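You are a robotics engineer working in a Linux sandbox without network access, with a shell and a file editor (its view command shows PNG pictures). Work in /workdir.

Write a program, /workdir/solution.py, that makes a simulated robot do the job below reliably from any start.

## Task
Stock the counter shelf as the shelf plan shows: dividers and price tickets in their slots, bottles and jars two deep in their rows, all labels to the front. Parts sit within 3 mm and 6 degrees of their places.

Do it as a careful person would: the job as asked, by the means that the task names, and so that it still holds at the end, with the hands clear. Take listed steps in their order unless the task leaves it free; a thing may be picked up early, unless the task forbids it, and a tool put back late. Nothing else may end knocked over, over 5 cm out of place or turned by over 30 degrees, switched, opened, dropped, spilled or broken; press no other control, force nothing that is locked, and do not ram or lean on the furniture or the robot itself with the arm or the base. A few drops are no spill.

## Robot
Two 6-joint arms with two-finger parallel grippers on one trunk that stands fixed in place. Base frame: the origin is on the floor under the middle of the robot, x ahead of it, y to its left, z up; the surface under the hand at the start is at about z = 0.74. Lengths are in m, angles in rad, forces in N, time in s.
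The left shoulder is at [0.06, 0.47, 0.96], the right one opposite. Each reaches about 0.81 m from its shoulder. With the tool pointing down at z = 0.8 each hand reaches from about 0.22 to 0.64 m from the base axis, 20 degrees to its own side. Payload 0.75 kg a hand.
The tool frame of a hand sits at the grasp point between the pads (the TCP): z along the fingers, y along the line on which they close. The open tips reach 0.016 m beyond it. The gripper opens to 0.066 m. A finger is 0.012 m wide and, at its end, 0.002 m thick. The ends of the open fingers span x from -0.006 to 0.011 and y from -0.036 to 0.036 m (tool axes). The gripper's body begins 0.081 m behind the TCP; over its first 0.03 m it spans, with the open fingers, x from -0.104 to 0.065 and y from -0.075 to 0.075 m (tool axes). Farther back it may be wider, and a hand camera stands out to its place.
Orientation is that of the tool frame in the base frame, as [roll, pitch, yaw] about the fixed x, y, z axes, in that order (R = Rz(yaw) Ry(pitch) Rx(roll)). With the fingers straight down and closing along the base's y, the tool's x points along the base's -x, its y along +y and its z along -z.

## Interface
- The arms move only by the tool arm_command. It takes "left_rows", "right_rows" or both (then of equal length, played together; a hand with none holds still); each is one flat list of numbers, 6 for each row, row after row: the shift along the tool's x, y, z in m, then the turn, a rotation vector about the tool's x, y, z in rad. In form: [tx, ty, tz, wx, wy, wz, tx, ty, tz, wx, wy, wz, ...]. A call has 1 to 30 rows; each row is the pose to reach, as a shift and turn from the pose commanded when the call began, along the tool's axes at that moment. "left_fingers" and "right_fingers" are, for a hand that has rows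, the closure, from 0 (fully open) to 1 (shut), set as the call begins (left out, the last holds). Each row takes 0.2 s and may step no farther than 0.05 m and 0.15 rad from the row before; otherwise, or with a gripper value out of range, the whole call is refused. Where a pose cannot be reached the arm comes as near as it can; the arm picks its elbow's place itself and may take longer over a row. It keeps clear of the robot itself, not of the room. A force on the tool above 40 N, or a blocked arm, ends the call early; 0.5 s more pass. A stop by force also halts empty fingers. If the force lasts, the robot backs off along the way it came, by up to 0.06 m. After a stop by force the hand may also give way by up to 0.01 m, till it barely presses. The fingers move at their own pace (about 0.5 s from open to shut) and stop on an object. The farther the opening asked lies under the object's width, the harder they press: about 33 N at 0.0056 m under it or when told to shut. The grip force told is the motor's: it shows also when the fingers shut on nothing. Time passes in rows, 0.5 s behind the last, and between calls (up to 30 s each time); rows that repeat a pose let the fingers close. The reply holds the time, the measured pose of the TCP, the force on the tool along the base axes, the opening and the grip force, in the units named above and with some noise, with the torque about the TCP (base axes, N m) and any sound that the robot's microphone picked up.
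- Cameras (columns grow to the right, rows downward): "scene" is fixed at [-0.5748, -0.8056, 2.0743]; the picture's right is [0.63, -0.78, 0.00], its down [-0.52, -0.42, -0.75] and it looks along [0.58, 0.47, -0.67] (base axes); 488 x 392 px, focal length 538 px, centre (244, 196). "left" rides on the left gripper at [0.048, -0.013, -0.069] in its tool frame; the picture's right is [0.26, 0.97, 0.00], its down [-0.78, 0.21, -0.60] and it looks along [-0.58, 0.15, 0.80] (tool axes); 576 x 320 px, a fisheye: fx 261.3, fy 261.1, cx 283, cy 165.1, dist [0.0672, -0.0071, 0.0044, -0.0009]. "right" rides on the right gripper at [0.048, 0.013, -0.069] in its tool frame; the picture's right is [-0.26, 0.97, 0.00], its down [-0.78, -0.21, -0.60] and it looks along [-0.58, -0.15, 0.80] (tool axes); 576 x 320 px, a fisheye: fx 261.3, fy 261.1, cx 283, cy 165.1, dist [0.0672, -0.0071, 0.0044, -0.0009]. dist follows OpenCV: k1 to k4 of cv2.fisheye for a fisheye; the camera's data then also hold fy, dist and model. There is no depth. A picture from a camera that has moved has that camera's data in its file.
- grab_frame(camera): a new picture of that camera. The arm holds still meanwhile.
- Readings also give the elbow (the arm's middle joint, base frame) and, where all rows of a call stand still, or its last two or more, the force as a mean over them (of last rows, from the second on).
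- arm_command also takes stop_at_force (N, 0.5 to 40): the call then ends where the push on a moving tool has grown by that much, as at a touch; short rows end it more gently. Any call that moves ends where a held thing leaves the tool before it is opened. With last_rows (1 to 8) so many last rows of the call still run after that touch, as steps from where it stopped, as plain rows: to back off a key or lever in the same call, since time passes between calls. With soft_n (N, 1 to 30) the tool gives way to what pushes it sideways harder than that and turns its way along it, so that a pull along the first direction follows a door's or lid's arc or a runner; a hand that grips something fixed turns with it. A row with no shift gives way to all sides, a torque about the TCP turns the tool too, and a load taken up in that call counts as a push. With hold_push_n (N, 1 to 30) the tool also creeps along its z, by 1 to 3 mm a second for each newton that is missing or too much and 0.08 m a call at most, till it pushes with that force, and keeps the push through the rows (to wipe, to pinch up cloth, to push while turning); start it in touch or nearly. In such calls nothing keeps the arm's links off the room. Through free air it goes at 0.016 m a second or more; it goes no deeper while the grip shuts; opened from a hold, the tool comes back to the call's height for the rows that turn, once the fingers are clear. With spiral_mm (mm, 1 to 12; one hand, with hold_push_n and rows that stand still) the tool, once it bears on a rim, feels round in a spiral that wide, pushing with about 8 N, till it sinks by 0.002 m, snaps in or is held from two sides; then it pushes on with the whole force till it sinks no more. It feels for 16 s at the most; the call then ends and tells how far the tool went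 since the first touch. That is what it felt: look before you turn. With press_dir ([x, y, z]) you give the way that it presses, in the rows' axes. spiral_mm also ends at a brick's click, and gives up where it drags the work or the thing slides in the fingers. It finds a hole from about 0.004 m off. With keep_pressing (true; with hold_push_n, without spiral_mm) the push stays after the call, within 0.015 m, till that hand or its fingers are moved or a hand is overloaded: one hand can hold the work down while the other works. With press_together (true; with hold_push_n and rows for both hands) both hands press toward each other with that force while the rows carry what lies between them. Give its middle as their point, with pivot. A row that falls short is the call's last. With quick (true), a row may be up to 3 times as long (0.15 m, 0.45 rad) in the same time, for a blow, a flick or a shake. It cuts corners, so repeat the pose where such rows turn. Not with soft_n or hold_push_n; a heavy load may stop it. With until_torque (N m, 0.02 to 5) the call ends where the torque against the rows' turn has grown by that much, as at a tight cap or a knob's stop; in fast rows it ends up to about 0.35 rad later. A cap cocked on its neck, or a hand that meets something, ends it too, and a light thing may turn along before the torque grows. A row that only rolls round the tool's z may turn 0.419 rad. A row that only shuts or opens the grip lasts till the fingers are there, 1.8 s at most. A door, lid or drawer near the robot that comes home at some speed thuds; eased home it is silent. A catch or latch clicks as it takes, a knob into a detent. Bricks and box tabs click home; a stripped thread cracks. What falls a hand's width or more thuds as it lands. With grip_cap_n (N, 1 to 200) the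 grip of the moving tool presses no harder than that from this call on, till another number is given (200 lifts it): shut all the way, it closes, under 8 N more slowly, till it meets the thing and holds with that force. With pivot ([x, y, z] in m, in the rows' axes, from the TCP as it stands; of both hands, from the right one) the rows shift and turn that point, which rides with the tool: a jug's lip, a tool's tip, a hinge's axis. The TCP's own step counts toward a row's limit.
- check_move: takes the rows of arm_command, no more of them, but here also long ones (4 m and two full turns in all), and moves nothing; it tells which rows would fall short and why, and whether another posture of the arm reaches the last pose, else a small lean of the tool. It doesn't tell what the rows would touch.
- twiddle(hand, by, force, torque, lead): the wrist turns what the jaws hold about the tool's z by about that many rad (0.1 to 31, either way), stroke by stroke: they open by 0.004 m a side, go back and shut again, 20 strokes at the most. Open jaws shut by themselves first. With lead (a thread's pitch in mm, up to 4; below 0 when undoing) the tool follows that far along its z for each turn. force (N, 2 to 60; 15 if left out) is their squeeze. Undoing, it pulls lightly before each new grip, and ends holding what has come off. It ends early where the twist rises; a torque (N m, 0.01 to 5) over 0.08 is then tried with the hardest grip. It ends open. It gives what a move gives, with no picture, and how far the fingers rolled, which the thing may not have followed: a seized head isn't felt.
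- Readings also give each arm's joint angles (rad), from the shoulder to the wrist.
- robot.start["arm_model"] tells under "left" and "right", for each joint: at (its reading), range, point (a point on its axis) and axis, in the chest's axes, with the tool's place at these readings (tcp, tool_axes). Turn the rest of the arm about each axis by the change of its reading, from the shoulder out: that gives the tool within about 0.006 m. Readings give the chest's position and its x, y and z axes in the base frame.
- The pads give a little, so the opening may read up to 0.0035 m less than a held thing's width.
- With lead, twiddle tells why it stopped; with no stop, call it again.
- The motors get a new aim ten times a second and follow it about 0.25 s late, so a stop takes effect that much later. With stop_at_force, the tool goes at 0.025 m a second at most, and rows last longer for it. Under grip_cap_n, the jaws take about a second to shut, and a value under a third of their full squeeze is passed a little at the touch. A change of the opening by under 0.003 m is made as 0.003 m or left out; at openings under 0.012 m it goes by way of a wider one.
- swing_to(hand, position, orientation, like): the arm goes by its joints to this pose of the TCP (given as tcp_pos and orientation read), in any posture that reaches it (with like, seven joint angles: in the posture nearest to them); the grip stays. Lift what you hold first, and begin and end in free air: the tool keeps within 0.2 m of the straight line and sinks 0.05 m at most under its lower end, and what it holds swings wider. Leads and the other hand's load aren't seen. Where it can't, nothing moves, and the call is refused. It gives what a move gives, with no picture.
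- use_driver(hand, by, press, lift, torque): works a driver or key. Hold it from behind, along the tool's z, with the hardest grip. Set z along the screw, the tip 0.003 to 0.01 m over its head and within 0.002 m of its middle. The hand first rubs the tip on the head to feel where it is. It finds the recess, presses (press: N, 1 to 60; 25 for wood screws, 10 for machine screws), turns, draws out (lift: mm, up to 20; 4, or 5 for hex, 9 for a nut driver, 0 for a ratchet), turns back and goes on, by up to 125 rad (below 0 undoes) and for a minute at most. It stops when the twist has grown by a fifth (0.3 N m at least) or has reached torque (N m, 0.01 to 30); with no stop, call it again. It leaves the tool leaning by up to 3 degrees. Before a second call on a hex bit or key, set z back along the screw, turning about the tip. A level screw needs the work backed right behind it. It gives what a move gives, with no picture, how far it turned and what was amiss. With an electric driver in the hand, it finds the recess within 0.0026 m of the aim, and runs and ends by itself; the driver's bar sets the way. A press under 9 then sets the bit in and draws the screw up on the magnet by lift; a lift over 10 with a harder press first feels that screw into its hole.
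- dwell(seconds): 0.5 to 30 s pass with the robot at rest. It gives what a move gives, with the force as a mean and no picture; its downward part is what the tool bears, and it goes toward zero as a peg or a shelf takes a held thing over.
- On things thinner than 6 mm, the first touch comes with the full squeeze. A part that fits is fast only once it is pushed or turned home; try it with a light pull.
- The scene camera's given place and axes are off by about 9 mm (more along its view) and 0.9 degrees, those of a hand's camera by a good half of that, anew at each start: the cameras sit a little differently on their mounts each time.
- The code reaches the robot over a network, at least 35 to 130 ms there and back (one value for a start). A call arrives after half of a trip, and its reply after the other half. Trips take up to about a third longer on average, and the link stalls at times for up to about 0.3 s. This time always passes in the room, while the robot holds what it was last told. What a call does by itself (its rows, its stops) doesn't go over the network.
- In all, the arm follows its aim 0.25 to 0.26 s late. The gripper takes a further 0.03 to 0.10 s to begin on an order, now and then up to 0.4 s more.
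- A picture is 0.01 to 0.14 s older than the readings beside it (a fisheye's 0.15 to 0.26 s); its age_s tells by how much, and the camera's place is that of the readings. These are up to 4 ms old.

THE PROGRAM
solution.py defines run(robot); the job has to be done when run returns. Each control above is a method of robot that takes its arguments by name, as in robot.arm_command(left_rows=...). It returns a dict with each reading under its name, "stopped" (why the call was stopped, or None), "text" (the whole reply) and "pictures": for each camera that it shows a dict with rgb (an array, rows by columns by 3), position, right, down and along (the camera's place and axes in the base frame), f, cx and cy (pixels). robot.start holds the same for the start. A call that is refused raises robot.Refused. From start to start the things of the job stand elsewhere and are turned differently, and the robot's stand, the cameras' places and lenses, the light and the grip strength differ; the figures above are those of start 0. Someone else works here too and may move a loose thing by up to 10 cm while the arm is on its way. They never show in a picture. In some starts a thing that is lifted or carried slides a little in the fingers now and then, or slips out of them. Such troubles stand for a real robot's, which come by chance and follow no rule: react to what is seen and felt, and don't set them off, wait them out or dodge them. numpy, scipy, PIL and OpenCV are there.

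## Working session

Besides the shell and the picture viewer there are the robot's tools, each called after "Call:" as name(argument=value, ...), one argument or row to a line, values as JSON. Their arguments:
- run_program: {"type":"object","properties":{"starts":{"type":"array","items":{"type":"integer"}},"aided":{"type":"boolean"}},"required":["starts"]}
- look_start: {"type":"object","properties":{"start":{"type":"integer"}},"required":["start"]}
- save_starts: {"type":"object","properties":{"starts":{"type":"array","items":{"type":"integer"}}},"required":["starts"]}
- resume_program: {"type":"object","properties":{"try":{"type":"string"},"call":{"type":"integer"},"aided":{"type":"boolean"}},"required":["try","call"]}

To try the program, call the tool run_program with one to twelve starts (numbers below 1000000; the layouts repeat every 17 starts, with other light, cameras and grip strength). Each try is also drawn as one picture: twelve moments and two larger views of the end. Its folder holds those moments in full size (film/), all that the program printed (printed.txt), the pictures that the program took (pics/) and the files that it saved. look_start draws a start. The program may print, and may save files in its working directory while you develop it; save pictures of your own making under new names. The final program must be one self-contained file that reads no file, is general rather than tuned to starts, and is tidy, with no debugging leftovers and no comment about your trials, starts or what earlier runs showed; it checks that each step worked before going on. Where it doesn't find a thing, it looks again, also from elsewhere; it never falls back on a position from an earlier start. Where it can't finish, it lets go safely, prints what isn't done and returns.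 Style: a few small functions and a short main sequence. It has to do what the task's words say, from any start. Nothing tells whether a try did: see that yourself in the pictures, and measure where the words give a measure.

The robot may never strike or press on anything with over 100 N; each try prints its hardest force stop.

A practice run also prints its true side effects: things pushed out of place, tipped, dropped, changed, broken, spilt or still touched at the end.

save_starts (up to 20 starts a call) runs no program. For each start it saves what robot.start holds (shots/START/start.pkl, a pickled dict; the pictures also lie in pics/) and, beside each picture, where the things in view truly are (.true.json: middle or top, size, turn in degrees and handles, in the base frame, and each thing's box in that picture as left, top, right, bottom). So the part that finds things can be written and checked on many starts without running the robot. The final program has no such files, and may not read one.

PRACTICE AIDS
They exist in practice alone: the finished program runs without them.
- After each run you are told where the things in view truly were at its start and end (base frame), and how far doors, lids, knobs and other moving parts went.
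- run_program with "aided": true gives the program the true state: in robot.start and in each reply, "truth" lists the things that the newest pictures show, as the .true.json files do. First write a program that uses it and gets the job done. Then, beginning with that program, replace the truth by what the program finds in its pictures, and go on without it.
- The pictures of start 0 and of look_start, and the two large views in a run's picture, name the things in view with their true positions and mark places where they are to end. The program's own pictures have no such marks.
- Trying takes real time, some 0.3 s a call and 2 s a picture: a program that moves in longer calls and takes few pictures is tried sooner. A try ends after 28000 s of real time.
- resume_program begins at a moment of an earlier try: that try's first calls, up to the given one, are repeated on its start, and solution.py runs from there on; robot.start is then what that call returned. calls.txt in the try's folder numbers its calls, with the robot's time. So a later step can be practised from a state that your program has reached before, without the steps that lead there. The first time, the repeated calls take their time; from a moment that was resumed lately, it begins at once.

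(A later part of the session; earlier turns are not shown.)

```bash
cd /workdir && cat src/c_arm.py src/d_shelf.py
```

```text
# ---------------------------------------------------------------- an arm

OPEN, PAD = .066, np.array([.004, 0, .011])
# Balls (x, y, z, radius) in the tool frame: along a finger's two ridges and its knuckle, and in the left hand's body.
FINGER_BALLS = np.array([(x, 1 + .22 * d, 15 - d, 1.5 + .2 * d) for d in (0, 3, 7, 12, 18, 25, 34, 45, 58)
                         for x in (8, -.14 * d)] + [(17, 14, -53, 13), (10, 14, -70, 14), (-13, 14, -62, 14)]) / 1000
HAND_BALLS = np.array([(0, y, -102, 26) for y in (-54, -27, 0, 27, 54)] + [(52, -13, -82, 15), (36, -13, -95, 13)]
                      + [(-80, y, -118, 27) for y in (-14, 14)] + [(-48, 0, -125, 26), (0, 0, -150, 42), (0, 0, -200, 45)]) / 1000


def hand_balls(opening, side):
    return (np.vstack([*both_fingers(FINGER_BALLS[:, :3], opening), HAND_BALLS[:, :3] * (1, side, 1)]),
            np.r_[FINGER_BALLS[:, 3], FINGER_BALLS[:, 3], HAND_BALLS[:, 3]])


def comfort(q):
    """How far joint angles keep from their limits, a straight elbow and a straight wrist; -1 out of reach."""
    margins = np.concatenate([q - LIMITS[0] - .08, LIMITS[1] - q - (.08, .04, .08, .08, .08, .08), q[..., 2:3] - ELBOW_BEND - .18, q[..., 4:5] - .18], -1)
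    return np.nan_to_num(margins.min(-1), nan=-1)


def smooth(path):
    return comfort(path).min() > -.1 and abs(np.diff(path, axis=0)).max() < .3


class Arm:
    """One arm with its calibration. q is what the motors read, T the true place of the tool, hold the load's place in it."""

    def __init__(self, robot, name):
        self.robot, self.name, self.side = robot, name, 1 if name == 'left' else -1
        self.base, self.offset = np.eye(4), np.zeros(6)
        along, right = unit(np.array([-.577, .153 * self.side, .802])), np.array([.256 * self.side, .967, 0])
        right = unit(right - along * (right @ along))
        self.mount = pose((.048, -.013 * self.side, -.0695), np.c_[right, np.cross(along, right), along])
        self.heading, self.bias = np.ones(6), np.zeros(6)
        self.other = self.load = self.hold = self.open_view = None
        self.read(robot.start)
        self.command = self.target = self.q

    def read(self, reply):
        """Take the readings; the finer reading of the TCP smooths the encoders' steps."""
        q = np.delete(reply[self.name + '_joint angles'], 2)
        at = np.array(reply[self.name + '_tcp_pos'])
        self.q = q + solve(lambda d: (links(self.side, q + d)[2][:3, 3] - at) / .00015, [.0006] * 6, rounds=1, outlier=1e3)[0]
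        self.opening = reply[self.name + '_opening']
        if self.load:
            self.load.T = self.T @ self.hold

    def tool(self, q):
        return self.base @ links(self.side, q + self.offset)[2]

    @property
    def T(self):
        return self.tool(self.q)

    @property
    def shoulder(self):
        return apply(self.base, shoulder(self.side))

    @property
    def home(self):
        return self.base @ pose((.24, .47 * self.side, 1.06), aim(0, 0))

    def joints(self, T):
        return inverse_kinematics(self.side, inv(self.base) @ T) - self.offset

    def drawn_in(self, T, stretch=.595):
        """Tool poses moved level toward the shoulder as far as it takes to bring them within reach."""
        w = T[..., :3, 3] - HAND * T[..., :3, 2] - self.shoulder
        out = np.hypot(w[..., 0], w[..., 1])
        too_far = np.maximum(out - np.sqrt(np.maximum(stretch ** 2 - w[..., 2] ** 2, 0)), 0)
        return shifted(T, -w * (1, 1, 0) * (too_far / out)[..., None])

    def raised(self, T, height):
        """Joint angles for a tool pose, with only the shoulder lifted by this height."""
        return self.joints(T) - np.eye(6)[1] * height / np.hypot(*(T[:2, 3] - self.shoulder[:2]))

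    def balls(self, q, opening):
        """Middles and radii of balls that fill the forearm, the fingers and the hand."""
        elbow, _, tool = (self.base @ T for T in links(self.side, q + self.offset))
        forearm = apply(elbow, np.outer(np.linspace(.05, FOREARM, 7), Z))
        local, radii = hand_balls(opening, self.side)
        return np.concatenate([forearm, apply(tool, local)], -2), np.r_[[.04] * 7, radii]

    def solids(self, q=None, opening=None):
        return [ball(*b) for b in zip(*self.balls(self.q if q is None else q, self.opening if opening is None else opening))]

    def clearance(self, q, opening, solids, load=()):
        """The room between the solids and the arm, with a load given as solids in the tool frame."""
        room = gap(*self.balls(q, opening), solids)
        for points in map(skin, load):
            room = np.minimum(room, gap(apply(self.tool(q), points), np.zeros(len(points)), solids))
        return room

    def look(self):
        return View(self.robot.grab_frame(camera=self.name)['pictures'][self.name], self)

    def lag(self, q, heading):
        """By how much joints that move this way rest off their command, from friction and weight."""
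        out = np.hypot(*(links(self.side, q)[1][:2, 3] - shoulder(self.side)[:2]))
        rising = np.array([.002, .012 + .066 * out, .016, .002, .002, .003])
        falling = np.array([-.002, .004, .001, -.001, -.002, -.003])
        return np.where(heading < 0, rising, falling) + self.bias

    def swing(self, q):
        T = links(self.side, q)[2]
        self.read(self.robot.swing_to(hand=self.name, position=T[:3, 3].tolist(), like=np.insert(q, 2, 0).tolist(),
                                      orientation=Rotation.from_matrix(T[:3, :3]).as_euler('xyz').tolist()))
        self.command, self.target = q, self.q

    def send(self, commands, opening=None):
        """Play joint commands as rows, putting in more rows where a step would be too long."""
        rows, options = [self.command], {}
        for q in commands:
            step = between(*links(self.side, np.array([rows[-1], q]))[2])
            count = int(max(np.linalg.norm(step[:3]) / .04, np.linalg.norm(step[3:]) / .12)) + 1
            rows += list(np.linspace(rows[-1], q, count + 1)[1:])
        if opening is not None:
            options[self.name + '_fingers'] = float(np.clip(1 - opening / OPEN, 0, 1))
        for first in range(0, len(rows) - 1, 30):
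            poses = links(self.side, np.array(rows[first:first + 31]))[2]
            options[self.name + '_rows'] = between(poses[0], poses[1:]).ravel().tolist()
            reply = self.robot.arm_command(**options)
            self.read(reply)
            self.command = rows[first + len(poses) - 1]
            if reply['stopped']:
                self.swing(self.q)
                raise Trouble(f'the {self.name} arm {reply["stopped"]}')

    def grip(self, opening):
        self.send([self.command] * 2, opening)

    def follow(self, path, rest=1, opening=None):
        """Lead the joints along a path, with each command set ahead by the joint's lag."""
        commands, before = [], self.target
        for q in path:
            moving = abs(q - before) > .001
            self.heading = np.where(moving, np.sign(q - before), self.heading)
            before = np.where(moving, q, before)
            commands.append(q - self.lag(q, self.heading))
        self.target = path[-1]
        self.send(commands + commands[-1:] * rest, opening)

    def straight(self, q, goal):
        """Joint angles along the tool's straight way from q to a pose."""
        start = self.tool(q)
        step = between(start, goal)
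        t = np.linspace(0, 1, int(max(np.linalg.norm(step[:3]) / .005, np.linalg.norm(step[3:]) / .03)) + 2)[:, None]
        return self.joints(start @ pose(t * step[:3], Rotation.from_rotvec(t * step[3:]).as_matrix()))

    def paced(self, path, pace):
        """The path in rows that each move the tool by about pace."""
        T = self.tool(path)
        step = between(T[:-1], T[1:])
        size = np.max([np.linalg.norm(step[:, :3], axis=1), np.linalg.norm(step[:, 3:], axis=1) / 3, abs(np.diff(path, axis=0)).max(1) / 4], 0)
        length = np.r_[0, np.cumsum(size + 1e-9)]
        at = np.linspace(0, length[-1], int(length[-1] / pace) + 2)[1:]
        return np.stack([np.interp(at, length, joint) for joint in path.T], 1)

    def line(self, goal, pace=.012):
        path = self.straight(self.target, goal)
        if np.isnan(path).any():
            raise Trouble(f'the {self.name} arm does not reach that far')
        self.follow(self.paced(path, pace))

    def miss(self, target, point):
        """How far a point of the tool frame rests off the arc on which the shoulder lowers it through its place, and how far above."""
        now, there, lower = apply(self.tool(np.array([self.q, target, target + np.eye(6)[1] * .001])), [point])[:, 0]
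        return now - there - (lower - there) * (1, 1, 0) * (now - there)[2] / (lower - there)[2]

    def settle(self, target, point, within, tries=5):
        """Rest with a point of the tool frame at its place for these joint angles. Joints stick, so each try starts afresh from above."""
        goal = self.tool(target)
        back = self.joints(self.drawn_in(shifted(goal, Z * .008), .604)) - target
        back[2:] = np.copysign(np.maximum(abs(back[2:]), .014), back[2:])
        for attempt in range(tries + 1):
            self.follow([target + back * s for s in (1, 1, .7, .45, .25, .1, 0)] if attempt else self.paced(np.array([self.target, target]), .004))
            if np.linalg.norm(self.miss(target, point) / within) < 1:
                return True
            self.bias = self.bias + .5 * (self.q - target).clip(-.02, .02)
        return False

    def levelled(self, path):
        """A path with the wrist set so that what is upright at its start stays upright, where the wrist allows it."""
        T = self.tool(path)
        up = T[:, :3, :3] @ T[0, 2, :3]
        swing = unit(np.cross(up, Z) + 1e-12) * np.arccos(up[:, 2:].clip(-1, 1))
        R = Rotation.from_rotvec(swing - np.linspace(0, 1, len(path))[:, None] * swing[-1]).as_matrix() @ T[:, :3, :3]
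        level = self.joints(pose(T[:, :3, 3] + HAND * (R[:, :, 2] - T[:, :3, 2]), R))
        return level if smooth(level) else path

    def direct_route(self, start, goal, solids, opening, load):
        """Legs of a clear way between two postures: up or back, across, and down again."""
        ends = self.tool(np.array([start, goal]))
        margins = np.minimum(self.clearance(np.array([start, goal]), opening, solids, load) - .004, .018)
        for height in np.arange(ends[:, 2, 3].min(), 1.25, .025):
            for back, stretch in (0, .602), (0, .56), (0, .5), (.07, .58):
                tops = self.drawn_in(shifted(ends, np.outer(np.maximum(height - ends[:, 2, 3], 0), Z) - back * ends[:, :3, 2]), stretch)
                up, down = self.straight(start, tops[0]), self.straight(goal, tops[1])[::-1]
                if smooth(up) and smooth(down):
                    across = np.linspace(up[-1], down[0], 40)
                    across = self.levelled(across) if load else across
                    if all(self.clearance(leg, opening, solids, load).min() > margin for leg, margin in zip((across, up, down), (.018, *margins))):
                        return [leg for leg in (up, across, down) if np.ptp(leg, axis=0).max() > .01] or [np.array([start, goal])]
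        return None

    def route(self, start, goal, solids, opening=OPEN, load=()):
        """Legs of a clear way between two postures, by way of home where need be; None if there is none."""
        if np.isnan([start, goal]).any():
            return None
        legs = self.direct_route(start, goal, solids, opening, load)
        if legs:
            return legs
        home = self.joints(pose(self.home[:3, 3], self.tool(start)[:3, :3]) if load else self.home)
        legs = comfort(home) > 0 and self.direct_route(start, home, solids, opening, load)
        rest = legs and self.direct_route(home, goal, solids, opening, load)
        return legs + rest if rest else None

    def go(self, goal, solids):
        """Go to a posture by a clear way, more slowly with a load."""
        legs = self.route(self.target, goal, solids, self.opening, self.load.solids(self.hold) if self.load else ())
        if legs is None:
            raise Trouble(f'the {self.name} arm finds no clear way')
        self.bias = np.zeros(6)
        self.follow(np.vstack([np.vstack([self.paced(leg, .024 if self.load else .036), leg[-1]]) for leg in legs]))

    def look_at(self, marks, toward, reach, solids):
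        """Take a picture that shows the marks past the fingers, as nearly as can be from this far off in the direction toward."""
        choices = lattice(np.radians(np.arange(-180, 180, 12)), np.radians(np.arange(0, 111, 10)), np.radians([0, 90, 180, 270]),
                          (-.3, -.08, .15), (.8, 1, 1.25, 1.6, 2.1))
        R = aim(*choices[:, :3].T)
        camera = R @ self.mount[:3, :3]
        back = -camera @ turn(0, -choices[:, 3])[:, :, 2:]
        eyes = np.mean(marks, 0) + back[..., 0] * reach * choices[:, 4:]
        q = self.joints(pose(eyes - R @ self.mount[:3, 3], R))
        cost = (3 * ((back[..., 0] - unit(np.array(toward, float))) ** 2).sum(1) + abs(np.log(choices[:, 4])) + .3 * abs(choices[:, 3] + .08)
                + .05 * abs(q - self.q).sum(1) + .1 * np.maximum(abs(q[:, 3]) - 1.5, 0))
        fit = np.flatnonzero(comfort(q) > 0)
        fit = fit[np.argsort(cost[fit])][:2000]
        fit = fit[self.clearance(q[fit], OPEN, solids) > .022]
        shown = self.open_view.sees(self.open_view.project((marks - eyes[fit, None]) @ camera[fit], np.eye(4)))
        shown &= ~hidden(eyes[fit, None], marks, [solid for solid in solids if distance(marks, solid).min() > 0])
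        for k in fit[np.argsort(cost[fit] - 3 * shown.mean(1))][:12]:
            if self.route(self.target, q[k], solids):
                if self.opening < OPEN - .003:
                    self.grip(OPEN)
                self.go(q[k], solids)
                return self.look()
        raise Trouble(f'the {self.name} arm finds no place to look from')
# ---------------------------------------------------------------- the shelf, and calibration on it

COUNTER, FLOOR, RAIL_TOP, SIDE_TOP, BACK_TOP = .740, .770, .782, .815, .8395
RAIL, DEPTH, INNER, OUTER = .020, .160, .200, .206
DIVIDER_SLOTS = (.12, .04, -.04, -.12)
TICKET_SLOTS = {'coriander': .12, 'tandoori': 0., 'herb': -.08, 'cheese': -.16}
SHELF = [block((0, -OUTER, COUNTER), (RAIL, OUTER, RAIL_TOP - .001)),
         block((DEPTH, -OUTER, COUNTER), (DEPTH + .006, OUTER, BACK_TOP)),
         block((RAIL, INNER, COUNTER), (DEPTH, OUTER, SIDE_TOP)),
         block((RAIL, -INNER, COUNTER), (DEPTH, -OUTER, SIDE_TOP))]
REDDER, LESS_RED, DARKER, LIGHTER, ANY = (0, -.6, -.4), (1, 0, 0), (-.4, -.3, -.3), (.4, .3, .3), (0, 0, 0)


def slot_edges(eye, middle, half, counts, colour):
    out = []
    for axis in (0, 1):
        for sign in (1, -1):
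            normal = np.eye(3)[axis] * sign
            along = np.eye(3)[1 - axis] * half[1 - axis] * (.9 if counts[axis] > 2 else .5)
            p = np.array(middle) + normal * half[axis] - Z * .00045
            if (eye - p) @ normal > eye[2] - p[2]:
                p += .00045 * (normal + Z)
            out.append(edge(p - along, p + along, counts[axis], -normal, colour))
    return out


def shelf_edges(eye):
    """The shelf's edges that show well from this place."""
    out = [edge((DEPTH, -INNER, FLOOR), (DEPTH, INNER, FLOOR), 40, -X, LIGHTER),
           edge((DEPTH, -OUTER, BACK_TOP), (DEPTH, OUTER, BACK_TOP), 30, -Z, DARKER)]
    if not -.01 < eye[0] < 0:
        out.append(edge((0, -OUTER, RAIL_TOP), (0, OUTER, RAIL_TOP), 40, X, LESS_RED if eye[0] < 0 else REDDER))
    if not RAIL < eye[0] < 2 * RAIL:
        out.append(edge((RAIL, -OUTER, RAIL_TOP), (RAIL, OUTER, RAIL_TOP), 40, -X, REDDER if eye[0] < RAIL else LESS_RED))
    if not 0 < eye[0] < RAIL:
        x, z = (0, COUNTER + .001) if eye[0] < 0 else (RAIL, FLOOR)
        out.append(edge((x, -OUTER, z), (x, OUTER, z), 30, Z, REDDER))
    for s in (1, -1):
        within = s * eye[1] < OUTER
        out.append(edge((.002, s * OUTER, RAIL_TOP), (RAIL - .002, s * OUTER, RAIL_TOP), 4, -s * Y, REDDER if within else LESS_RED))
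        out.append(edge((2 * RAIL, s * INNER, FLOOR), (DEPTH - .005, s * INNER, FLOOR), 8, -s * Y, LIGHTER))
        if within and eye[0] < -.02:
            out.append(edge((0, s * OUTER, COUNTER + .005), (0, s * OUTER, RAIL_TOP - .003), 4, -s * Y, REDDER))
        if s * eye[1] < INNER - .02:
            out.append(edge((RAIL + .005, s * INNER, SIDE_TOP), (DEPTH - .005, s * INNER, SIDE_TOP), 8, -Z, DARKER))
    for y in DIVIDER_SLOTS:
        out += slot_edges(eye, (.0898, y, FLOOR), (.0622, .0025), (1, 12), DARKER)
    for y in TICKET_SLOTS.values():
        out += slot_edges(eye, (.0098, y, RAIL_TOP), (.003, .0308), (7, 2), (-1, 0, 0))
    return np.vstack(out)


def seek_shelf(view, span, step):
    """The camera's place after a search for the red rail, the pale floor and the slots, within span of the guess."""
    r, g, b = cv2.split(cv2.GaussianBlur(view.rgb, (0, 0), 1.5) + 8)
    red, pale = np.float32((r > 1.7 * g) & (r > 1.6 * b)), np.float32((b > 1.05 * r) & (b > 110) & (b < 1.5 * r))
    lines = cv2.morphologyEx(np.log(g), cv2.MORPH_BLACKHAT, np.ones((11, 11))).clip(0, .3) / .3
    lines = cv2.GaussianBlur(lines * cv2.dilate(pale, np.ones((9, 9))), (0, 0), 2)
    clues = [(lattice((.003, .017), np.linspace(-.2, .2, 21), [RAIL_TOP]), 4 * red - 2),
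             (lattice(np.arange(.035, .16, .03), np.linspace(-.19, .19, 14), [FLOOR]), pale - .5),
             (lattice(np.arange(.035, .15, .02), DIVIDER_SLOTS, [FLOOR]), 4 * lines),
             (lattice((.005, .015), (-.22, -.215, .215, .22), [RAIL_TOP]), -2 * red)]
    shifts = lattice(np.arange(-span, span, step), np.arange(-span, span, step), [0])
    yaws = np.radians(np.arange(-4, 4.1, 2) if span < .1 else np.arange(-12, 12.1, 3))
    score = np.array([sum(sample(image * view.free, view.project(P @ turn(2, yaw).T + shifts[:, None])).sum(1)
                          for P, image in clues) for yaw in yaws])
    i, k = np.unravel_index(score.argmax(), score.shape)
    return inv(upright(*shifts[k], yaws[i])) @ view.T


def track_shelf(view, T, reaches, boxes=(), spread=(.01,) * 3 + (.04,) * 3):
    """Fit the camera's place to the shelf's edges. Gives it, its information and the share of edges that agree."""
    guess, x = T, None
    for reach in reaches:
        edges = shelf_edges(T[:3, 3])
        edges = edges[view.sees(view.project(edges[:, :3], T)) & ~hidden(T[:3, 3], edges[:, :3], SHELF + list(boxes))]
        uv, normal, strength = find_edges(view, edges, T, reach)
        good = (strength > 3) & view.sees(uv)
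        x, H, r = solve(lambda x: ((view.project(edges[good, :3], nudge(guess, x)) - uv[good]) * normal[good]).sum(1) * 4 / reach, spread, x)
        T = nudge(guess, x)
    return T, H, (abs(r) < 2).sum() / max(len(edges), 60)


def fit_mount(arm, views):
    """The camera's place on the hand, from the open fingers' outline in the mean of some pictures."""
    view = views[0]
    grey = np.mean([v.rgb for v in views], (0, 3), np.float32)
    edges = np.vstack([part for a, b, c, d in both_fingers(FINGER_OUTLINE, view.opening)
                       for part in (edge(a, a + .95 * (b - a), 16, X), edge((3 * b + c) / 4, (b + 3 * c) / 4, 4, Z),
                                    edge(c + .06 * (d - c), d, 16, -X))])
    edges[:, 6:9] = np.cross(edges[:, 3:6], edges[:, :3] - arm.mount[:3, 3]) * np.sign(-edges[:, 1:2])
    uv, normal = edge_normals(view, edges, arm.mount)
    shifts = lattice(*[np.arange(-.016, .0161, .001)] * 3)
    tries = view.project(edges[:, :3] - shifts[:, None], arm.mount)
    light = np.log(cv2.GaussianBlur(grey, (0, 0), 1.5) + 15)
    score = np.minimum(sample(light, tries + 2.5 * normal) - sample(light, tries - 2.5 * normal), .6).mean(1)
    x = np.r_[shifts[score.argmax()] @ arm.mount[:3, :3], 0, 0, 0]
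    for reach in (6, 4, 3, 2):
        uv, normal = edge_normals(view, edges, nudge(arm.mount, x))
        steps, values = strips(grey, uv, normal, reach)
        offset, strength = strongest(steps, np.gradient(values, axis=1), reach)
        uv, good = uv + offset[:, None] * normal, strength > 2
        x, H, r = solve(lambda x: ((view.project(edges[good, :3], nudge(arm.mount, x)) - uv[good]) * normal[good]).sum(1) * 2,
                        [.005] * 6, x, outlier=reach / 2)
    if (abs(r) < 2).sum() < 40:
        raise Trouble(f'the {arm.name} camera does not show its fingers')
    return nudge(arm.mount, x), H


def whitening(information, floor):
    """The matrix that puts an error in units of its spread, given a fit's information and a further covariance."""
    return np.linalg.cholesky(inv(inv(information) + floor)).T


def fit_arm(arm, sightings, mount, mount_information):
    """Fit the joints' offsets, the base's place and the camera's mount to the camera places found on the shelf."""
    q, seen = np.array([s[0] for s in sightings]), np.array([s[1] for s in sightings])
    weights = []
    for joints, T, H in sightings:
        J = jacobian(lambda d: between(T, arm.tool(joints + d) @ mount), np.zeros(6))[1]
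        weights.append(whitening(H / 4, J @ J.T * .0008 ** 2 + np.diag([.0002] * 3 + [.0005] * 3) ** 2))
    mount_weight = whitening(mount_information / 4, np.diag([.0001] * 3 + [.0005] * 3) ** 2)
    level = upright(*arm.base[:2, 3], 0, yaw_of(arm.base))

    def take(x):
        arm.offset, arm.base, arm.mount = np.r_[0, x[:5]], nudge(level, x[5:11]), nudge(mount, x[11:])

    def errors(x):
        take(x)
        return np.r_[np.einsum('nij,nj->ni', weights, between(seen, arm.tool(q) @ arm.mount)).ravel(), mount_weight @ x[11:]]

    spread = [.01, .01, .05, .05, .05] + [.2, .2, .003, .0005, .0005, .2] + [.003] * 3 + [.006] * 3
    x = solve(errors, spread, outlier=1e3)[0]
    x, _, r = solve(errors, spread, x, outlier=2.5)
    take(x)
    return np.sqrt((r[:-6].reshape(-1, 6) ** 2).mean(1))


def unsurveyed():
    """Room that the goods and the posters may fill, for as long as they have not been looked at."""
    return [block((-.3, -.8, .7), (.6, .8, .85)), block((0, .2, .7), (.6, .8, .945)), block((.25, -.8, .7), (.6, .15, 1.02))]


def first_sighting(arm, view, span):
    """The best fit of the shelf in a view; the slots repeat, so the lanes beside the best guess are tried as well."""
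    if span > .1:
        view.T = seek_shelf(view, span, .008)
    guess = seek_shelf(view, .04, .003)
    fits = [track_shelf(view, shifted(guess, Y * shift), (8, 8, 6, 4, 3, 2, 2)) for shift in ((0, -.08, .08) if span > .1 else (0,))]
    return max(fits, key=lambda fit: fit[2])


def find_shelf(arm):
    """Set the arm's base roughly, from a picture taken high over the counter."""
    for x, y, heading in (.36, .06, -.3), (.42, -.02, -.6), (.32, .16, 0), (.44, .14, -.3):
        T = arm.drawn_in(pose((x, y * arm.side, 1.08), aim(heading * arm.side, .75, np.pi)))
        arm.swing(inverse_kinematics(arm.side, T))
        arm.grip(OPEN)
        arm.base = upright(-.48, 0, 0)
        view = arm.look()
        T, _, share = first_sighting(arm, view, .2)
        if share > .7:
            seen = T @ inv(arm.T @ arm.mount)
            ahead = apply(inv(seen), (DEPTH / 2, 0, FLOOR))
            arm.base = shifted(arm.base, ((DEPTH / 2, 0, FLOOR) - ahead) * (1, 1, 0))
            return view
    raise Trouble(f'the {arm.name} camera does not find the shelf')


def calibrate(arm):
    """Look at the shelf in many postures, and fit the arm's model to what is seen."""
    views = [find_shelf(arm)]
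    for heading, tilt, roll in np.radians([(60, 45, 220), (20, 60, 180), (-20, 60, 180), (-40, 60, 220), (-60, 15, 220),
                                           (-60, 0, 40), (60, 15, 40), (60, 30, -40)]):
        R = aim(-heading * arm.side, tilt, roll * arm.side)
        ray = R @ (-.33, .09 * arm.side, .94)
        eye = np.array([.06, .05 * arm.side, FLOOR]) - ray * .26 / -ray[2]
        for lift in (0, .03, .06):
            q = arm.joints(arm.drawn_in(pose(eye + lift * Z - R @ arm.mount[:3, 3], R), .585))
            if comfort(q) > 0 and arm.clearance(q, OPEN, unsurveyed()) > .03 and arm.route(arm.q, q, unsurveyed()):
                arm.go(q, unsurveyed())
                views.append(arm.look())
                break
    mount, information = fit_mount(arm, views)
    arm.mount, sightings = mount, {}
    for view in views + views:
        view.locate(arm)
        T, H, share = track_shelf(view, view.T, (6, 4, 3, 2, 2)) if len(sightings) > 3 else first_sighting(arm, view, .04)
        if share > .72:
            sightings[view] = view.q, T, H
            errors = fit_arm(arm, list(sightings.values()), mount, information)
    if len(sightings) < 5 or np.median(errors) > 2:
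        raise Trouble(f'the {arm.name} arm cannot be calibrated on the shelf')
    arm.open_view = views[-1]
```

```bash
cd /workdir && cat src/e_things.py src/f_containers.py src/g_scene.py
```

```text
# ---------------------------------------------------------------- the goods

class Thing:
    """One of the goods. T is the pose of the middle of its top; its print faces its own -y."""
    STANDING = (.005, .005, .0007, .01, .004, .1)

    def __init__(self, T, name=None):
        self.T, self.name, self.stocked = T, name, False

    def __str__(self):
        return ' '.join(filter(None, (self.name, type(self).__name__.lower())))

    def marks(self):
        """Points on its upper part that a look should take in."""
        return np.vstack([skin(solid) for solid in self.solids()])[::2]

    def identify(self, views, solids):
        """Name the thing by its colours, and tell whether they fit its kind."""
        return True

    def visible_edges(self, view, T, solids):
        edges = self.edges(apply(inv(T), view.T[:3, 3]))
        return edges[view.shows(apply(T, edges[:, :3]), solids)]

    def ways(self, place):
        """The poses in which it sits rightly in a place."""
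        return [place]

    def off(self, place):
        """How far it is from sitting in a place, as a share of what is allowed."""
        twists = between(np.array(self.ways(place)), self.T)
        return np.maximum(np.linalg.norm(twists[:, :3], axis=1) / .003, np.linalg.norm(twists[:, 3:], axis=1) / np.radians(6)).min()

    def moved(self, frame, twist):
        return nudge(frame, twist) @ inv(frame) @ self.T

    def search(self, views, solids, frame, twists):
        """The twist, among these that move it along the frame's axes, with which its edges show most strongly."""
        score = 0
        for view in views:
            edges = self.visible_edges(view, self.T, solids)
            uv, normal = edge_normals(view, edges, inv(self.T) @ view.T)
            J = jacobian(lambda x: (view.project(edges[:, :3], inv(self.moved(frame, x)) @ view.T) * normal).sum(1), np.zeros(6))[1]
            steps, slope = edge_slopes(view, edges, uv, normal, 40)
            slope = np.sqrt(slope.clip(0, 25)) * view.sees(uv[:, None] + steps[:, None] * normal[:, None])
            at = np.rint((twists @ J.T - steps[0]) * 2).astype(int).clip(0, len(steps) - 1)
            score = score + slope[np.arange(len(edges)), at].sum(1)
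        return twists[np.argmax(score)]

    def track(self, views, solids, frame, spread, x=np.zeros(6), reaches=(4, 3, 2, 2)):
        """Fit the pose to the edges in the views, by a twist x along the frame's axes. Gives it and the share of edges that agree."""
        for reach in reaches:
            T, found, count = self.moved(frame, x), [], 0
            for view in views:
                edges = self.visible_edges(view, T, solids)
                uv, normal, strength = find_edges(view, edges, inv(T) @ view.T, reach)
                good = (strength > 2.5) & view.sees(uv)
                found.append((view, edges[good, :3], uv[good], normal[good]))
                count += len(edges)
            x, _, r = solve(lambda x: np.concatenate([((view.project(P, inv(self.moved(frame, x)) @ view.T) - uv) * normal).sum(1)
                                                      for view, P, uv, normal in found]) * 3 / reach, spread, x)
        return self.moved(frame, x), (abs(r) < 1.8).sum() / max(count, 20)


class Plate(Thing):
    """A flat part: LENGTH along its x, THICK along its y."""
    LIFT = .04

    def solids(self, T=None):
        x, y, T = self.LENGTH / 2, self.THICK / 2, self.T if T is None else T
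        return [block((cut - x, -y, -self.HEIGHT), (x - cut, y, cut - self.ROUND / 2), T) for cut in {0, self.ROUND / 2}]

    @classmethod
    def grasps(cls):
        """Tool poses with the pads on the two faces, just under the top, and a cost for each."""
        heading, tilt, roll, shift = lattice((0, np.pi), np.radians(np.arange(0, 76, 5)), (0, np.pi), cls.SHIFTS).T
        R = aim(heading, tilt, roll)
        return pose(np.outer(shift * np.cos(heading), X) - .013 * Z - R @ PAD, R), .2 * abs(tilt - .4) + .5 * abs(shift) / cls.LENGTH

    def outline(self):
        """Corners (x, 0, z), clockwise as seen from the front."""
        arc = np.linspace(0, np.pi / 2, 4 if self.ROUND else 1)
        right = np.c_[self.LENGTH / 2 - self.ROUND * (1 - np.sin(arc)), 0 * arc, -self.ROUND * (1 - np.cos(arc))]
        right = np.vstack([right, (self.LENGTH / 2, 0, -self.HEIGHT)])
        return np.vstack([right[::-1] * (-1, 1, 1), right])

    def edges(self, eye):
        """Seen from the side, the outline of the face; seen from above, both edges of the top and the ends."""
        corners, out, frontal = self.outline(), [], abs(eye[1]) > .55 * np.linalg.norm(eye)
        ahead = np.roll(corners, -1, 0)
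        normals = np.cross(unit(ahead - corners), Y)
        facing = ((eye - corners) * normals).sum(1) > 0
        for k, (a, b, normal) in enumerate(zip(corners, ahead, normals)):
            count = int(np.linalg.norm(b - a) / .004) + 1
            for side in (1, -1):
                shift, face_shows = Y * side * self.THICK / 2, side * eye[1] > self.THICK / 2
                if face_shows and frontal:
                    out.append(edge(a + shift, b + shift, count, -normal, self.face_step(normal, side)))
                elif face_shows and facing[k]:
                    out.append(edge(a + shift, b + shift, count, -side * Y, LIGHTER if normal[2] > .7 else ANY))
                elif (face_shows or facing[k]) and not frontal:
                    out.append(edge(a + shift, b + shift, count, -normal if face_shows else -side * Y))
            if facing[k] != facing[k - 1] and not frontal:
                out.append(edge(a - Y * self.THICK / 4, a + Y * self.THICK / 4, 3, -normal - normals[k - 1]))
        return np.vstack(out)

    @classmethod
    def candidates(cls, view, middle, span):
        """Poses, best first, at which the view shows a pale strip like this part's top edge."""
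        size, gap, length = int(span * 2000), int(cls.THICK * 1000) + 1, int((cls.LENGTH - cls.ROUND) * 1000)
        red, _, blue, free = cv2.split(view.from_above(middle, span, cls.STORED))
        layers = cv2.merge([np.log(blue + 10) - .6 * np.log(red + 10), np.float32(blue > .8 * red), free])
        found = []
        for yaw in np.arange(-90, 90, 1.5):
            M = cv2.getRotationMatrix2D((size / 2, size / 2), yaw, 1)
            shade, pale, free = cv2.split(cv2.blur(cv2.warpAffine(layers, M, (size, size)), (5, 3)))
            ridge = np.minimum(shade - np.roll(shade, gap, 0), shade - np.roll(shade, -gap, 0)).clip(-.05, .15) / .15
            ridge *= pale * cv2.erode(free, np.ones((2 * gap + 1, 1)))
            beyond = cv2.blur(ridge, (14, 1)).clip(0)
            score = cv2.blur(ridge, (length, 1)) - .3 * (np.roll(beyond, length // 2 + 14, 1) + np.roll(beyond, -length // 2 - 14, 1))
            for v, u in np.argwhere((score > .4) & (score == cv2.dilate(score, np.ones((15, 31))))):
                xy = cv2.invertAffineTransform(M) @ (u, v, 1) / 1000 + middle[:2] - span
                found.append((score[v, u], upright(*xy, cls.STORED, np.radians(yaw))))
        out = []
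        for _, T in sorted(found, key=lambda f: -f[0]):
            if all((abs(between(other, T)[:2]) > (.8 * cls.LENGTH, .012)).any() for other in out):
                out.append(T)
        return out

    def colours(self, views, solids, depths):
        """Logarithms of the colours that show on the top edge (depth 0) or on the faces, against each view's brightness."""
        out = [np.zeros((1, 3))]
        for view in views:
            eye = apply(inv(self.T), view.T[:3, 3])
            points = apply(self.T, lattice(np.linspace(-.44, .44, 25) * self.LENGTH, [any(depths) * np.sign(eye[1]) * self.THICK / 2], -np.array(depths)))
            if abs(eye[1]) > .1 * eye[2] or not any(depths):
                out.append(np.log(sample(view.rgb, view.project(points[view.shows(points, solids)])) + 10) - np.log(view.brightness))
        return np.vstack(out)


class Divider(Plate):
    LENGTH, THICK, HEIGHT, ROUND, STORED = .124, .004, .064, .014, .810
    COUNT, ALIKE, SOUGHT_AT, SPREAD = 4, 4, (-.05, .32, .8), (.08, .08, 0)
    GRIPPED, OPENING, SUNK, DIP, SHIFTS = .003, .024, .014, .010, (0, -.015, -.03, -.042)
    SEEN_FROM = (-.3, -.4, 1), (-.6, .5, 1), (-.8, -.6, 1), (0, 0, 1), (-1, 0, 1)

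    def places(self):
        return [upright(.0898, y, FLOOR + self.HEIGHT - self.SUNK) for y in DIVIDER_SLOTS]

    @staticmethod
    def face_step(normal, side):
        return DARKER

    def ways(self, place):
        return [place, place @ upright(0, 0, 0, np.pi)]

    def identify(self, views, solids):
        top, face = (np.median(self.colours(views, solids, depths), 0) for depths in ([0], (.007, .012, .02)))
        return top[2] > top[0] - .05 and (top - face).mean() > .2 and face.mean() < -.35 and face[2] > face[0] - .4


class Ticket(Plate):
    LENGTH, THICK, HEIGHT, ROUND, STORED = .060, .005, .048, 0, .796
    COUNT, ALIKE, SOUGHT_AT, SPREAD = 4, 1, (-.09, 0, .79), (.04, .18, 0)
    GRIPPED, OPENING, SUNK, DIP, SHIFTS = .004, .018, .012, .007, (.01, 0, -.01, -.02)
    SEEN_FROM = (-.8, -.1, 1), (-1, .1, .6), (-.4, 0, 1), (-.8, -.6, 1), (-.8, .6, 1)
    # The logarithms of red to green and of green to blue in each header, against the white top edge.
    HEADERS = {'coriander': (-.04, -.05), 'tandoori': (.55, .1), 'herb': (-.17, .21), 'cheese': (.18, .46)}

    def places(self):
        return [upright(.0098, TICKET_SLOTS[self.name], RAIL_TOP + self.HEIGHT - self.SUNK, -np.pi / 2)]

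    @staticmethod
    def face_step(normal, side):
        return (0, -.3, -.7) if normal[2] > .7 and side < 0 else ANY

    def edges(self, eye):
        header = edge((-.027, -.0025, -.017), (.027, -.0025, -.017), 10, -Z, (0, .3, .7))
        return np.vstack([super().edges(eye)] + [header] * int(eye[1] < -.4 * eye[2]))

    def identify(self, views, solids):
        self.T = self.T @ upright(0, 0, 0, np.pi * (self.T[0, 1] < 0))
        top, header = np.median(self.colours(views, solids, [0]), 0), self.colours(views, solids, (.005, .009, .013))
        header = np.median(header[header.min(1) <= np.median(header.min(1))], 0) - top
        self.name = min(self.HEADERS, key=lambda name: np.linalg.norm(np.diff(header) + self.HEADERS[name]))
        self.dev = header, top  # DEV
        return top.mean() > .1 and top[2] > top[0] - .22 and header.min() < -.6
TURNS = 72
LANES = {'coriander': (.08, .16), 'tandoori': (0,), 'herb': (-.08,), 'cheese': (-.16,)}
ROWS = .125, .055


def rim(radius, z, angles, inward, colour):
    """Edge rows along a level circle. Inward is given as (outward from the axis, up)."""
    out = np.c_[np.cos(angles), np.sin(angles), 0 * angles]
    return np.c_[out * radius + Z * z, np.cross(Z, out), out * inward[0] + Z * inward[1], np.tile(colour, (len(angles), 1))]


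def flanks(eye, radius, top, bottom, count, colour):
    """Edge rows along the two sides of an upright cylinder's outline."""
    angles = np.arctan2(eye[1], eye[0]) + np.arccos(min(radius / np.hypot(*eye[:2]), 1)) * np.array([1, -1])
    return [edge(radius * out + Z * top, radius * out + Z * bottom, count, -out, colour) for out in turn(2, angles) @ X]


class Container(Thing):
    """A bottle or a jar, with a coloured cap."""
    STANDING, LIFT = (.005, .005, .0007, .001, .001, 1e-4), .065

    def places(self):
        return [upright(x, y, FLOOR + self.HEIGHT, -np.pi / 2) for x in ROWS for y in LANES[self.name]]

    def solids(self, T=None):
        return [column(radius, low, high, self.T if T is None else T) for radius, low, high in self.PROFILE]

    @classmethod
    def grasps(cls):
        """Tool poses with the pads on the cap, by tilt and roll and then by heading, and a cost for each tilt and roll."""
        tilt, roll = lattice(np.radians(np.arange(0, 91, 10)), (0, np.pi)).T
        R = aim(np.arange(TURNS) * 2 * np.pi / TURNS, tilt[:, None], roll[:, None])
        return pose(-.011 * Z - R @ PAD, R), .1 * abs(tilt - .7)

    def cap_edges(self, eye):
        toward, half = np.arctan2(eye[1], eye[0]), np.arccos(min(self.CAP / np.hypot(*eye[:2]), 1))
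        angles = np.linspace(-np.pi, np.pi, int(self.CAP * 1600), endpoint=False)
        near = abs(angles) < half
        out = [rim(self.CAP - .0003, -.0003, toward + angles[~near if eye[2] > 0 else near], (-1, -.1), self.TINT)]
        if half:
            out += [rim(self.CAP, -self.SKIRT, toward + angles[abs(angles) < half - .3], (0, 1), self.TINT),
                    *flanks(eye, self.CAP, -.003, .003 - self.SKIRT, 5, self.TINT)]
        return out

    def edges(self, eye):
        out = self.cap_edges(eye)
        top, bottom = self.LABEL
        if np.hypot(*eye[:2]) > self.RADIUS + .4 * (eye[2] - top):
            out += [*flanks(eye, self.RADIUS + .0002, top - .002, bottom - .006, 12, (0, 0, 0)),
                    rim(self.RADIUS, top, np.arctan2(eye[1], eye[0]) + np.linspace(-1, 1, 15), (0, -1), (0, .3, .7))]
        return np.vstack(out)

    def unwrap(self, view, heights, solids):
        """The colours all round the body, degree by degree from behind, and how well each of them shows."""
        out = turn(2, np.radians(np.arange(360) + .5)) @ Y
        points = apply(self.T, out * self.RADIUS + Z * heights[:, None, None])
        to_eye = view.T[:3, 3] - points
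        facing = (unit(to_eye) * (out @ self.T[:3, :3].T)).sum(-1).clip(.15) - .15
        return sample(view.rgb, view.project(points)) + 8, facing / np.linalg.norm(to_eye, axis=-1) * view.shows(points, solids)

    def ink(self, view, solids):
        """How much darker than the paper the label is, in eight rows, and how well each place shows."""
        rgb, weight = self.unwrap(view, np.linspace(*self.LABEL, 36)[2:-2], solids)
        light = np.float32(np.log(rgb @ (.25, .25, .5)))
        paper = cv2.blur(cv2.dilate(light * (weight > 0), np.ones((17, 9))), (9, 5))
        dark = np.sqrt((paper - light).clip(.04, .9)).reshape(8, 4, 360).mean(1)
        return gaussian_filter1d(dark, 1, mode='wrap'), weight.reshape(8, 4, 360).min(1)

    def read_label(self, views, solids=()):
        """The turn about its axis by which the label's print stands off this pose, and how well the print matches."""
        pattern = np.array([[SHADES.index(c) for c in row] for row in LABELS[self.name]], float)
        pattern = gaussian_filter1d(pattern.repeat(3, 1), 1.2, mode='wrap')
        patterns = np.array([np.roll(pattern, shift, 1) for shift in range(-180, 180)])
        score, total = np.zeros(360), 1e-9
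        for view in views:
            ink, weight = self.ink(view, solids)
            a, b = (x - (x * weight).sum(-1, keepdims=True) / (weight.sum(-1, keepdims=True) + 1e-9) for x in (patterns, ink))
            match = (a * b * weight).sum((1, 2)) / np.sqrt((a * a * weight).sum((1, 2)) * (b * b * weight).sum() + 1e-9)
            score, total = score + match * weight.sum() * min((weight > 0).sum() / 500, 1), total + weight.sum()
        return np.radians(score.argmax() - 180), score.max() / total

    @classmethod
    def candidates(cls, view, middle, span):
        """Poses, best first, at which the view shows a disc like this kind's cap."""
        image, radius = view.from_above(middle, span, cls.STORED), cls.CAP * 1000
        free = image[..., 3].copy()
        tint = cls.tinted(image[..., :3] + 8) * free
        reach = np.hypot(*np.indices((81, 81)) - 40)
        disc, ring = np.float32(reach < radius - 1), np.float32(abs(reach - radius - 3) < 2)
        inside = cv2.filter2D(tint, -1, disc / disc.sum())
        covered = inside / (cv2.filter2D(free, -1, disc / disc.sum()) + 1e-3)
        score = covered - .5 * cv2.filter2D(tint, -1, ring / ring.sum())
        out = []
        peaks = np.argwhere((score == cv2.dilate(score, np.ones((21, 21)))) & (score > .62) & (covered > .9) & (inside > .5))
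        for v, u in sorted(peaks, key=lambda peak: -score[tuple(peak)]):
            T = upright(*middle[:2] - span + (u / 1000, v / 1000), cls.STORED)
            if all(np.linalg.norm(T - other) > 2 * cls.RADIUS - .01 for other in out):
                out.append(T)
        return out


class Jar(Container):
    RADIUS, HEIGHT, CAP, SKIRT, STORED, TINT = .027, .088, .026, .021, .832, (-.4, -.3, .7)
    PROFILE, LABEL = [(RADIUS, -HEIGHT, 0)], (-.039, -.070)
    COUNT, ALIKE, SOUGHT_AT, SPREAD = 6, 6, (.03, -.36, .82), (.12, .08, 0)
    GRIPPED, OPENING = .051, OPEN
    SEEN_FROM = (-.5, .3, 1), (-.4, -.6, 1), (-1, 0, 1), (0, 0, 1), (0, .7, 1)
    # The logarithms of red to green and of green to blue in each dip.
    HUES = {'tandoori': (1, .35), 'herb': (-.45, 1), 'cheese': (.35, 1)}

    def identify(self, views, solids):
        heights = np.r_[np.arange(-.038, -.026, .002), np.arange(-.079, -.072, .002)]
        rgb, weight = (np.concatenate(part) for part in zip(*(self.unwrap(view, heights, solids) for view in views)))
        hue = -np.diff(np.log(rgb))
        hue = (hue * (weight * (hue ** 2).sum(-1) * (rgb.argmin(-1) == 2))[..., None]).sum((0, 1))
        self.name = max(self.HUES, key=lambda name: hue @ unit(np.array(self.HUES[name])))
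        return True

    @staticmethod
    def tinted(rgb):
        return rgb[..., 2] > 1.8 * rgb[..., :2].max(-1)


class Bottle(Container):
    RADIUS, HEIGHT, CAP, SKIRT, STORED, TINT = .0235, .196, .0145, .022, .940, (.7, -.4, -.3)
    PROFILE, LABEL = [(RADIUS, -HEIGHT, -.055), (.019, -.055, -.035), (CAP, -.035, 0)], (-.113, -.166)
    COUNT, ALIKE, SOUGHT_AT, SPREAD = 4, 4, (.2, .31, .92), (.09, .08, 0)
    GRIPPED, OPENING = .028, .048
    SEEN_FROM = (-.6, -.3, 1), (-1, .4, .8), (-.7, -.7, .7), (-.2, 0, 1), (-1, 0, .5)

    def identify(self, views, solids):
        self.name = 'coriander'
        return True

    @staticmethod
    def tinted(rgb):
        return (rgb[..., 0] > 2 * rgb[..., 1:].max(-1)) & (rgb[..., 0] > 90)


# ---------------------------------------------------------------- the scene

FIXTURES = SHELF + [block((-.3, -.8, .7), (.6, .8, FLOOR)), block((.25, -.8, .7), (.6, .15, 1.02))]
UNDERFOOT = SHELF + [block((-.3, -.8, .7), (.6, .8, .759)), block((0, -OUTER, .7), (DEPTH, OUTER, FLOOR))]


def on_shelf(T):
    return -.012 < T[0, 3] < DEPTH + .02 and abs(T[1, 3]) < OUTER + .012


class Scene:
    """The two arms and the goods that have been found."""

    def __init__(self, robot):
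        self.arms, self.things = (Arm(robot, 'left'), Arm(robot, 'right')), []
        self.arms[0].other, self.arms[1].other = self.arms[::-1]

    def nearest(self, point):
        return min(self.arms, key=lambda arm: np.linalg.norm(arm.shoulder - point))

    def goods(self, but=None):
        return [solid for thing in self.things if thing is not but for solid in thing.solids()]

    def holder(self, thing):
        return next((arm for arm in self.arms if arm.load is thing), None)

    def vacant(self, place, thing):
        return gap(np.array([(*place[:2, 3], FLOOR + .03)]), np.zeros(1), self.goods(thing)) > .012

    def obstacles(self, arm, but=None):
        """All that the arm has to keep clear of."""
        return FIXTURES + self.goods(but or arm.load) + arm.other.solids()

    def prepare(self):
        """Lift both hands clear, and calibrate one arm after the other."""
        for arm in self.arms:
            arm.swing(arm.joints(shifted(arm.T, Z * max(1.06 - arm.T[2, 3], 0))))
        for arm in self.arms:
            arm.swing(arm.joints(arm.home))
        for arm in self.arms:
            calibrate(arm)
            self.park(arm, unsurveyed())

    def park(self, arm, solids=()):
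        """Send an arm home; the other goes first if it stands in the way."""
        home = arm.joints(arm.home)
        if abs(home - arm.target).max() > .2:
            if not arm.route(arm.target, home, self.obstacles(arm) + [*solids], arm.opening):
                arm.other.go(arm.other.joints(arm.other.home), self.obstacles(arm.other) + [*solids])
            arm.go(home, self.obstacles(arm) + [*solids])

    def sort_out(self, kind, views, count):
        """Of all that looks like this kind in any of the views, the ones that hold up best in all of them."""
        found, out = {}, []
        for view in views:
            for T in kind.candidates(view, np.array(kind.SOUGHT_AT), .28)[:12]:
                thing, known = kind(T), UNDERFOOT + self.goods()
                if view.shows(T[None, :3, 3], known)[0] and all(np.linalg.norm((T - other.T)[:3, 3]) > .006 for other in found):
                    thing.T, found[thing] = thing.track(views, known, T, kind.STANDING, reaches=(6, 4, 3, 2))
        for thing in sorted(found, key=found.get, reverse=True):
            known, marks = self.goods() + [solid for other in out for solid in other.solids()], thing.marks()
            if (len(out) < count and found[thing] > .5 and gap(marks, np.zeros(len(marks)), known) > .002 and thing.identify(views, UNDERFOOT + known)
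                    and sum(type(other) is kind and other.name == thing.name for other in self.things + out) < kind.ALIKE):
                out.append(thing)
        return out

    def survey(self, kind):
        """Find the things of this kind that are not yet stocked, from as many sides as it takes."""
        self.things = [thing for thing in self.things if not isinstance(thing, kind) or on_shelf(thing.T)]
        count = kind.COUNT - sum(isinstance(thing, kind) for thing in self.things)
        middle, views, found = np.array(kind.SOUGHT_AT), [], []
        for toward in kind.SEEN_FROM:
            arm = self.nearest(middle + .1 * np.array(toward))
            self.park(arm.other, unsurveyed())
            marks = middle + lattice(np.linspace(-1, 1, 5), np.linspace(-1, 1, 7), [0]) * kind.SPREAD
            views.append(arm.look_at(marks, toward, .28, self.obstacles(arm) + unsurveyed()))
            found = self.sort_out(kind, views, count)
            if len(found) == count and len(views) > 2:
                break
            if found:
                middle = (middle + 2 * np.mean([thing.T[:3, 3] for thing in found], 0)) / 3
        self.things += found
```

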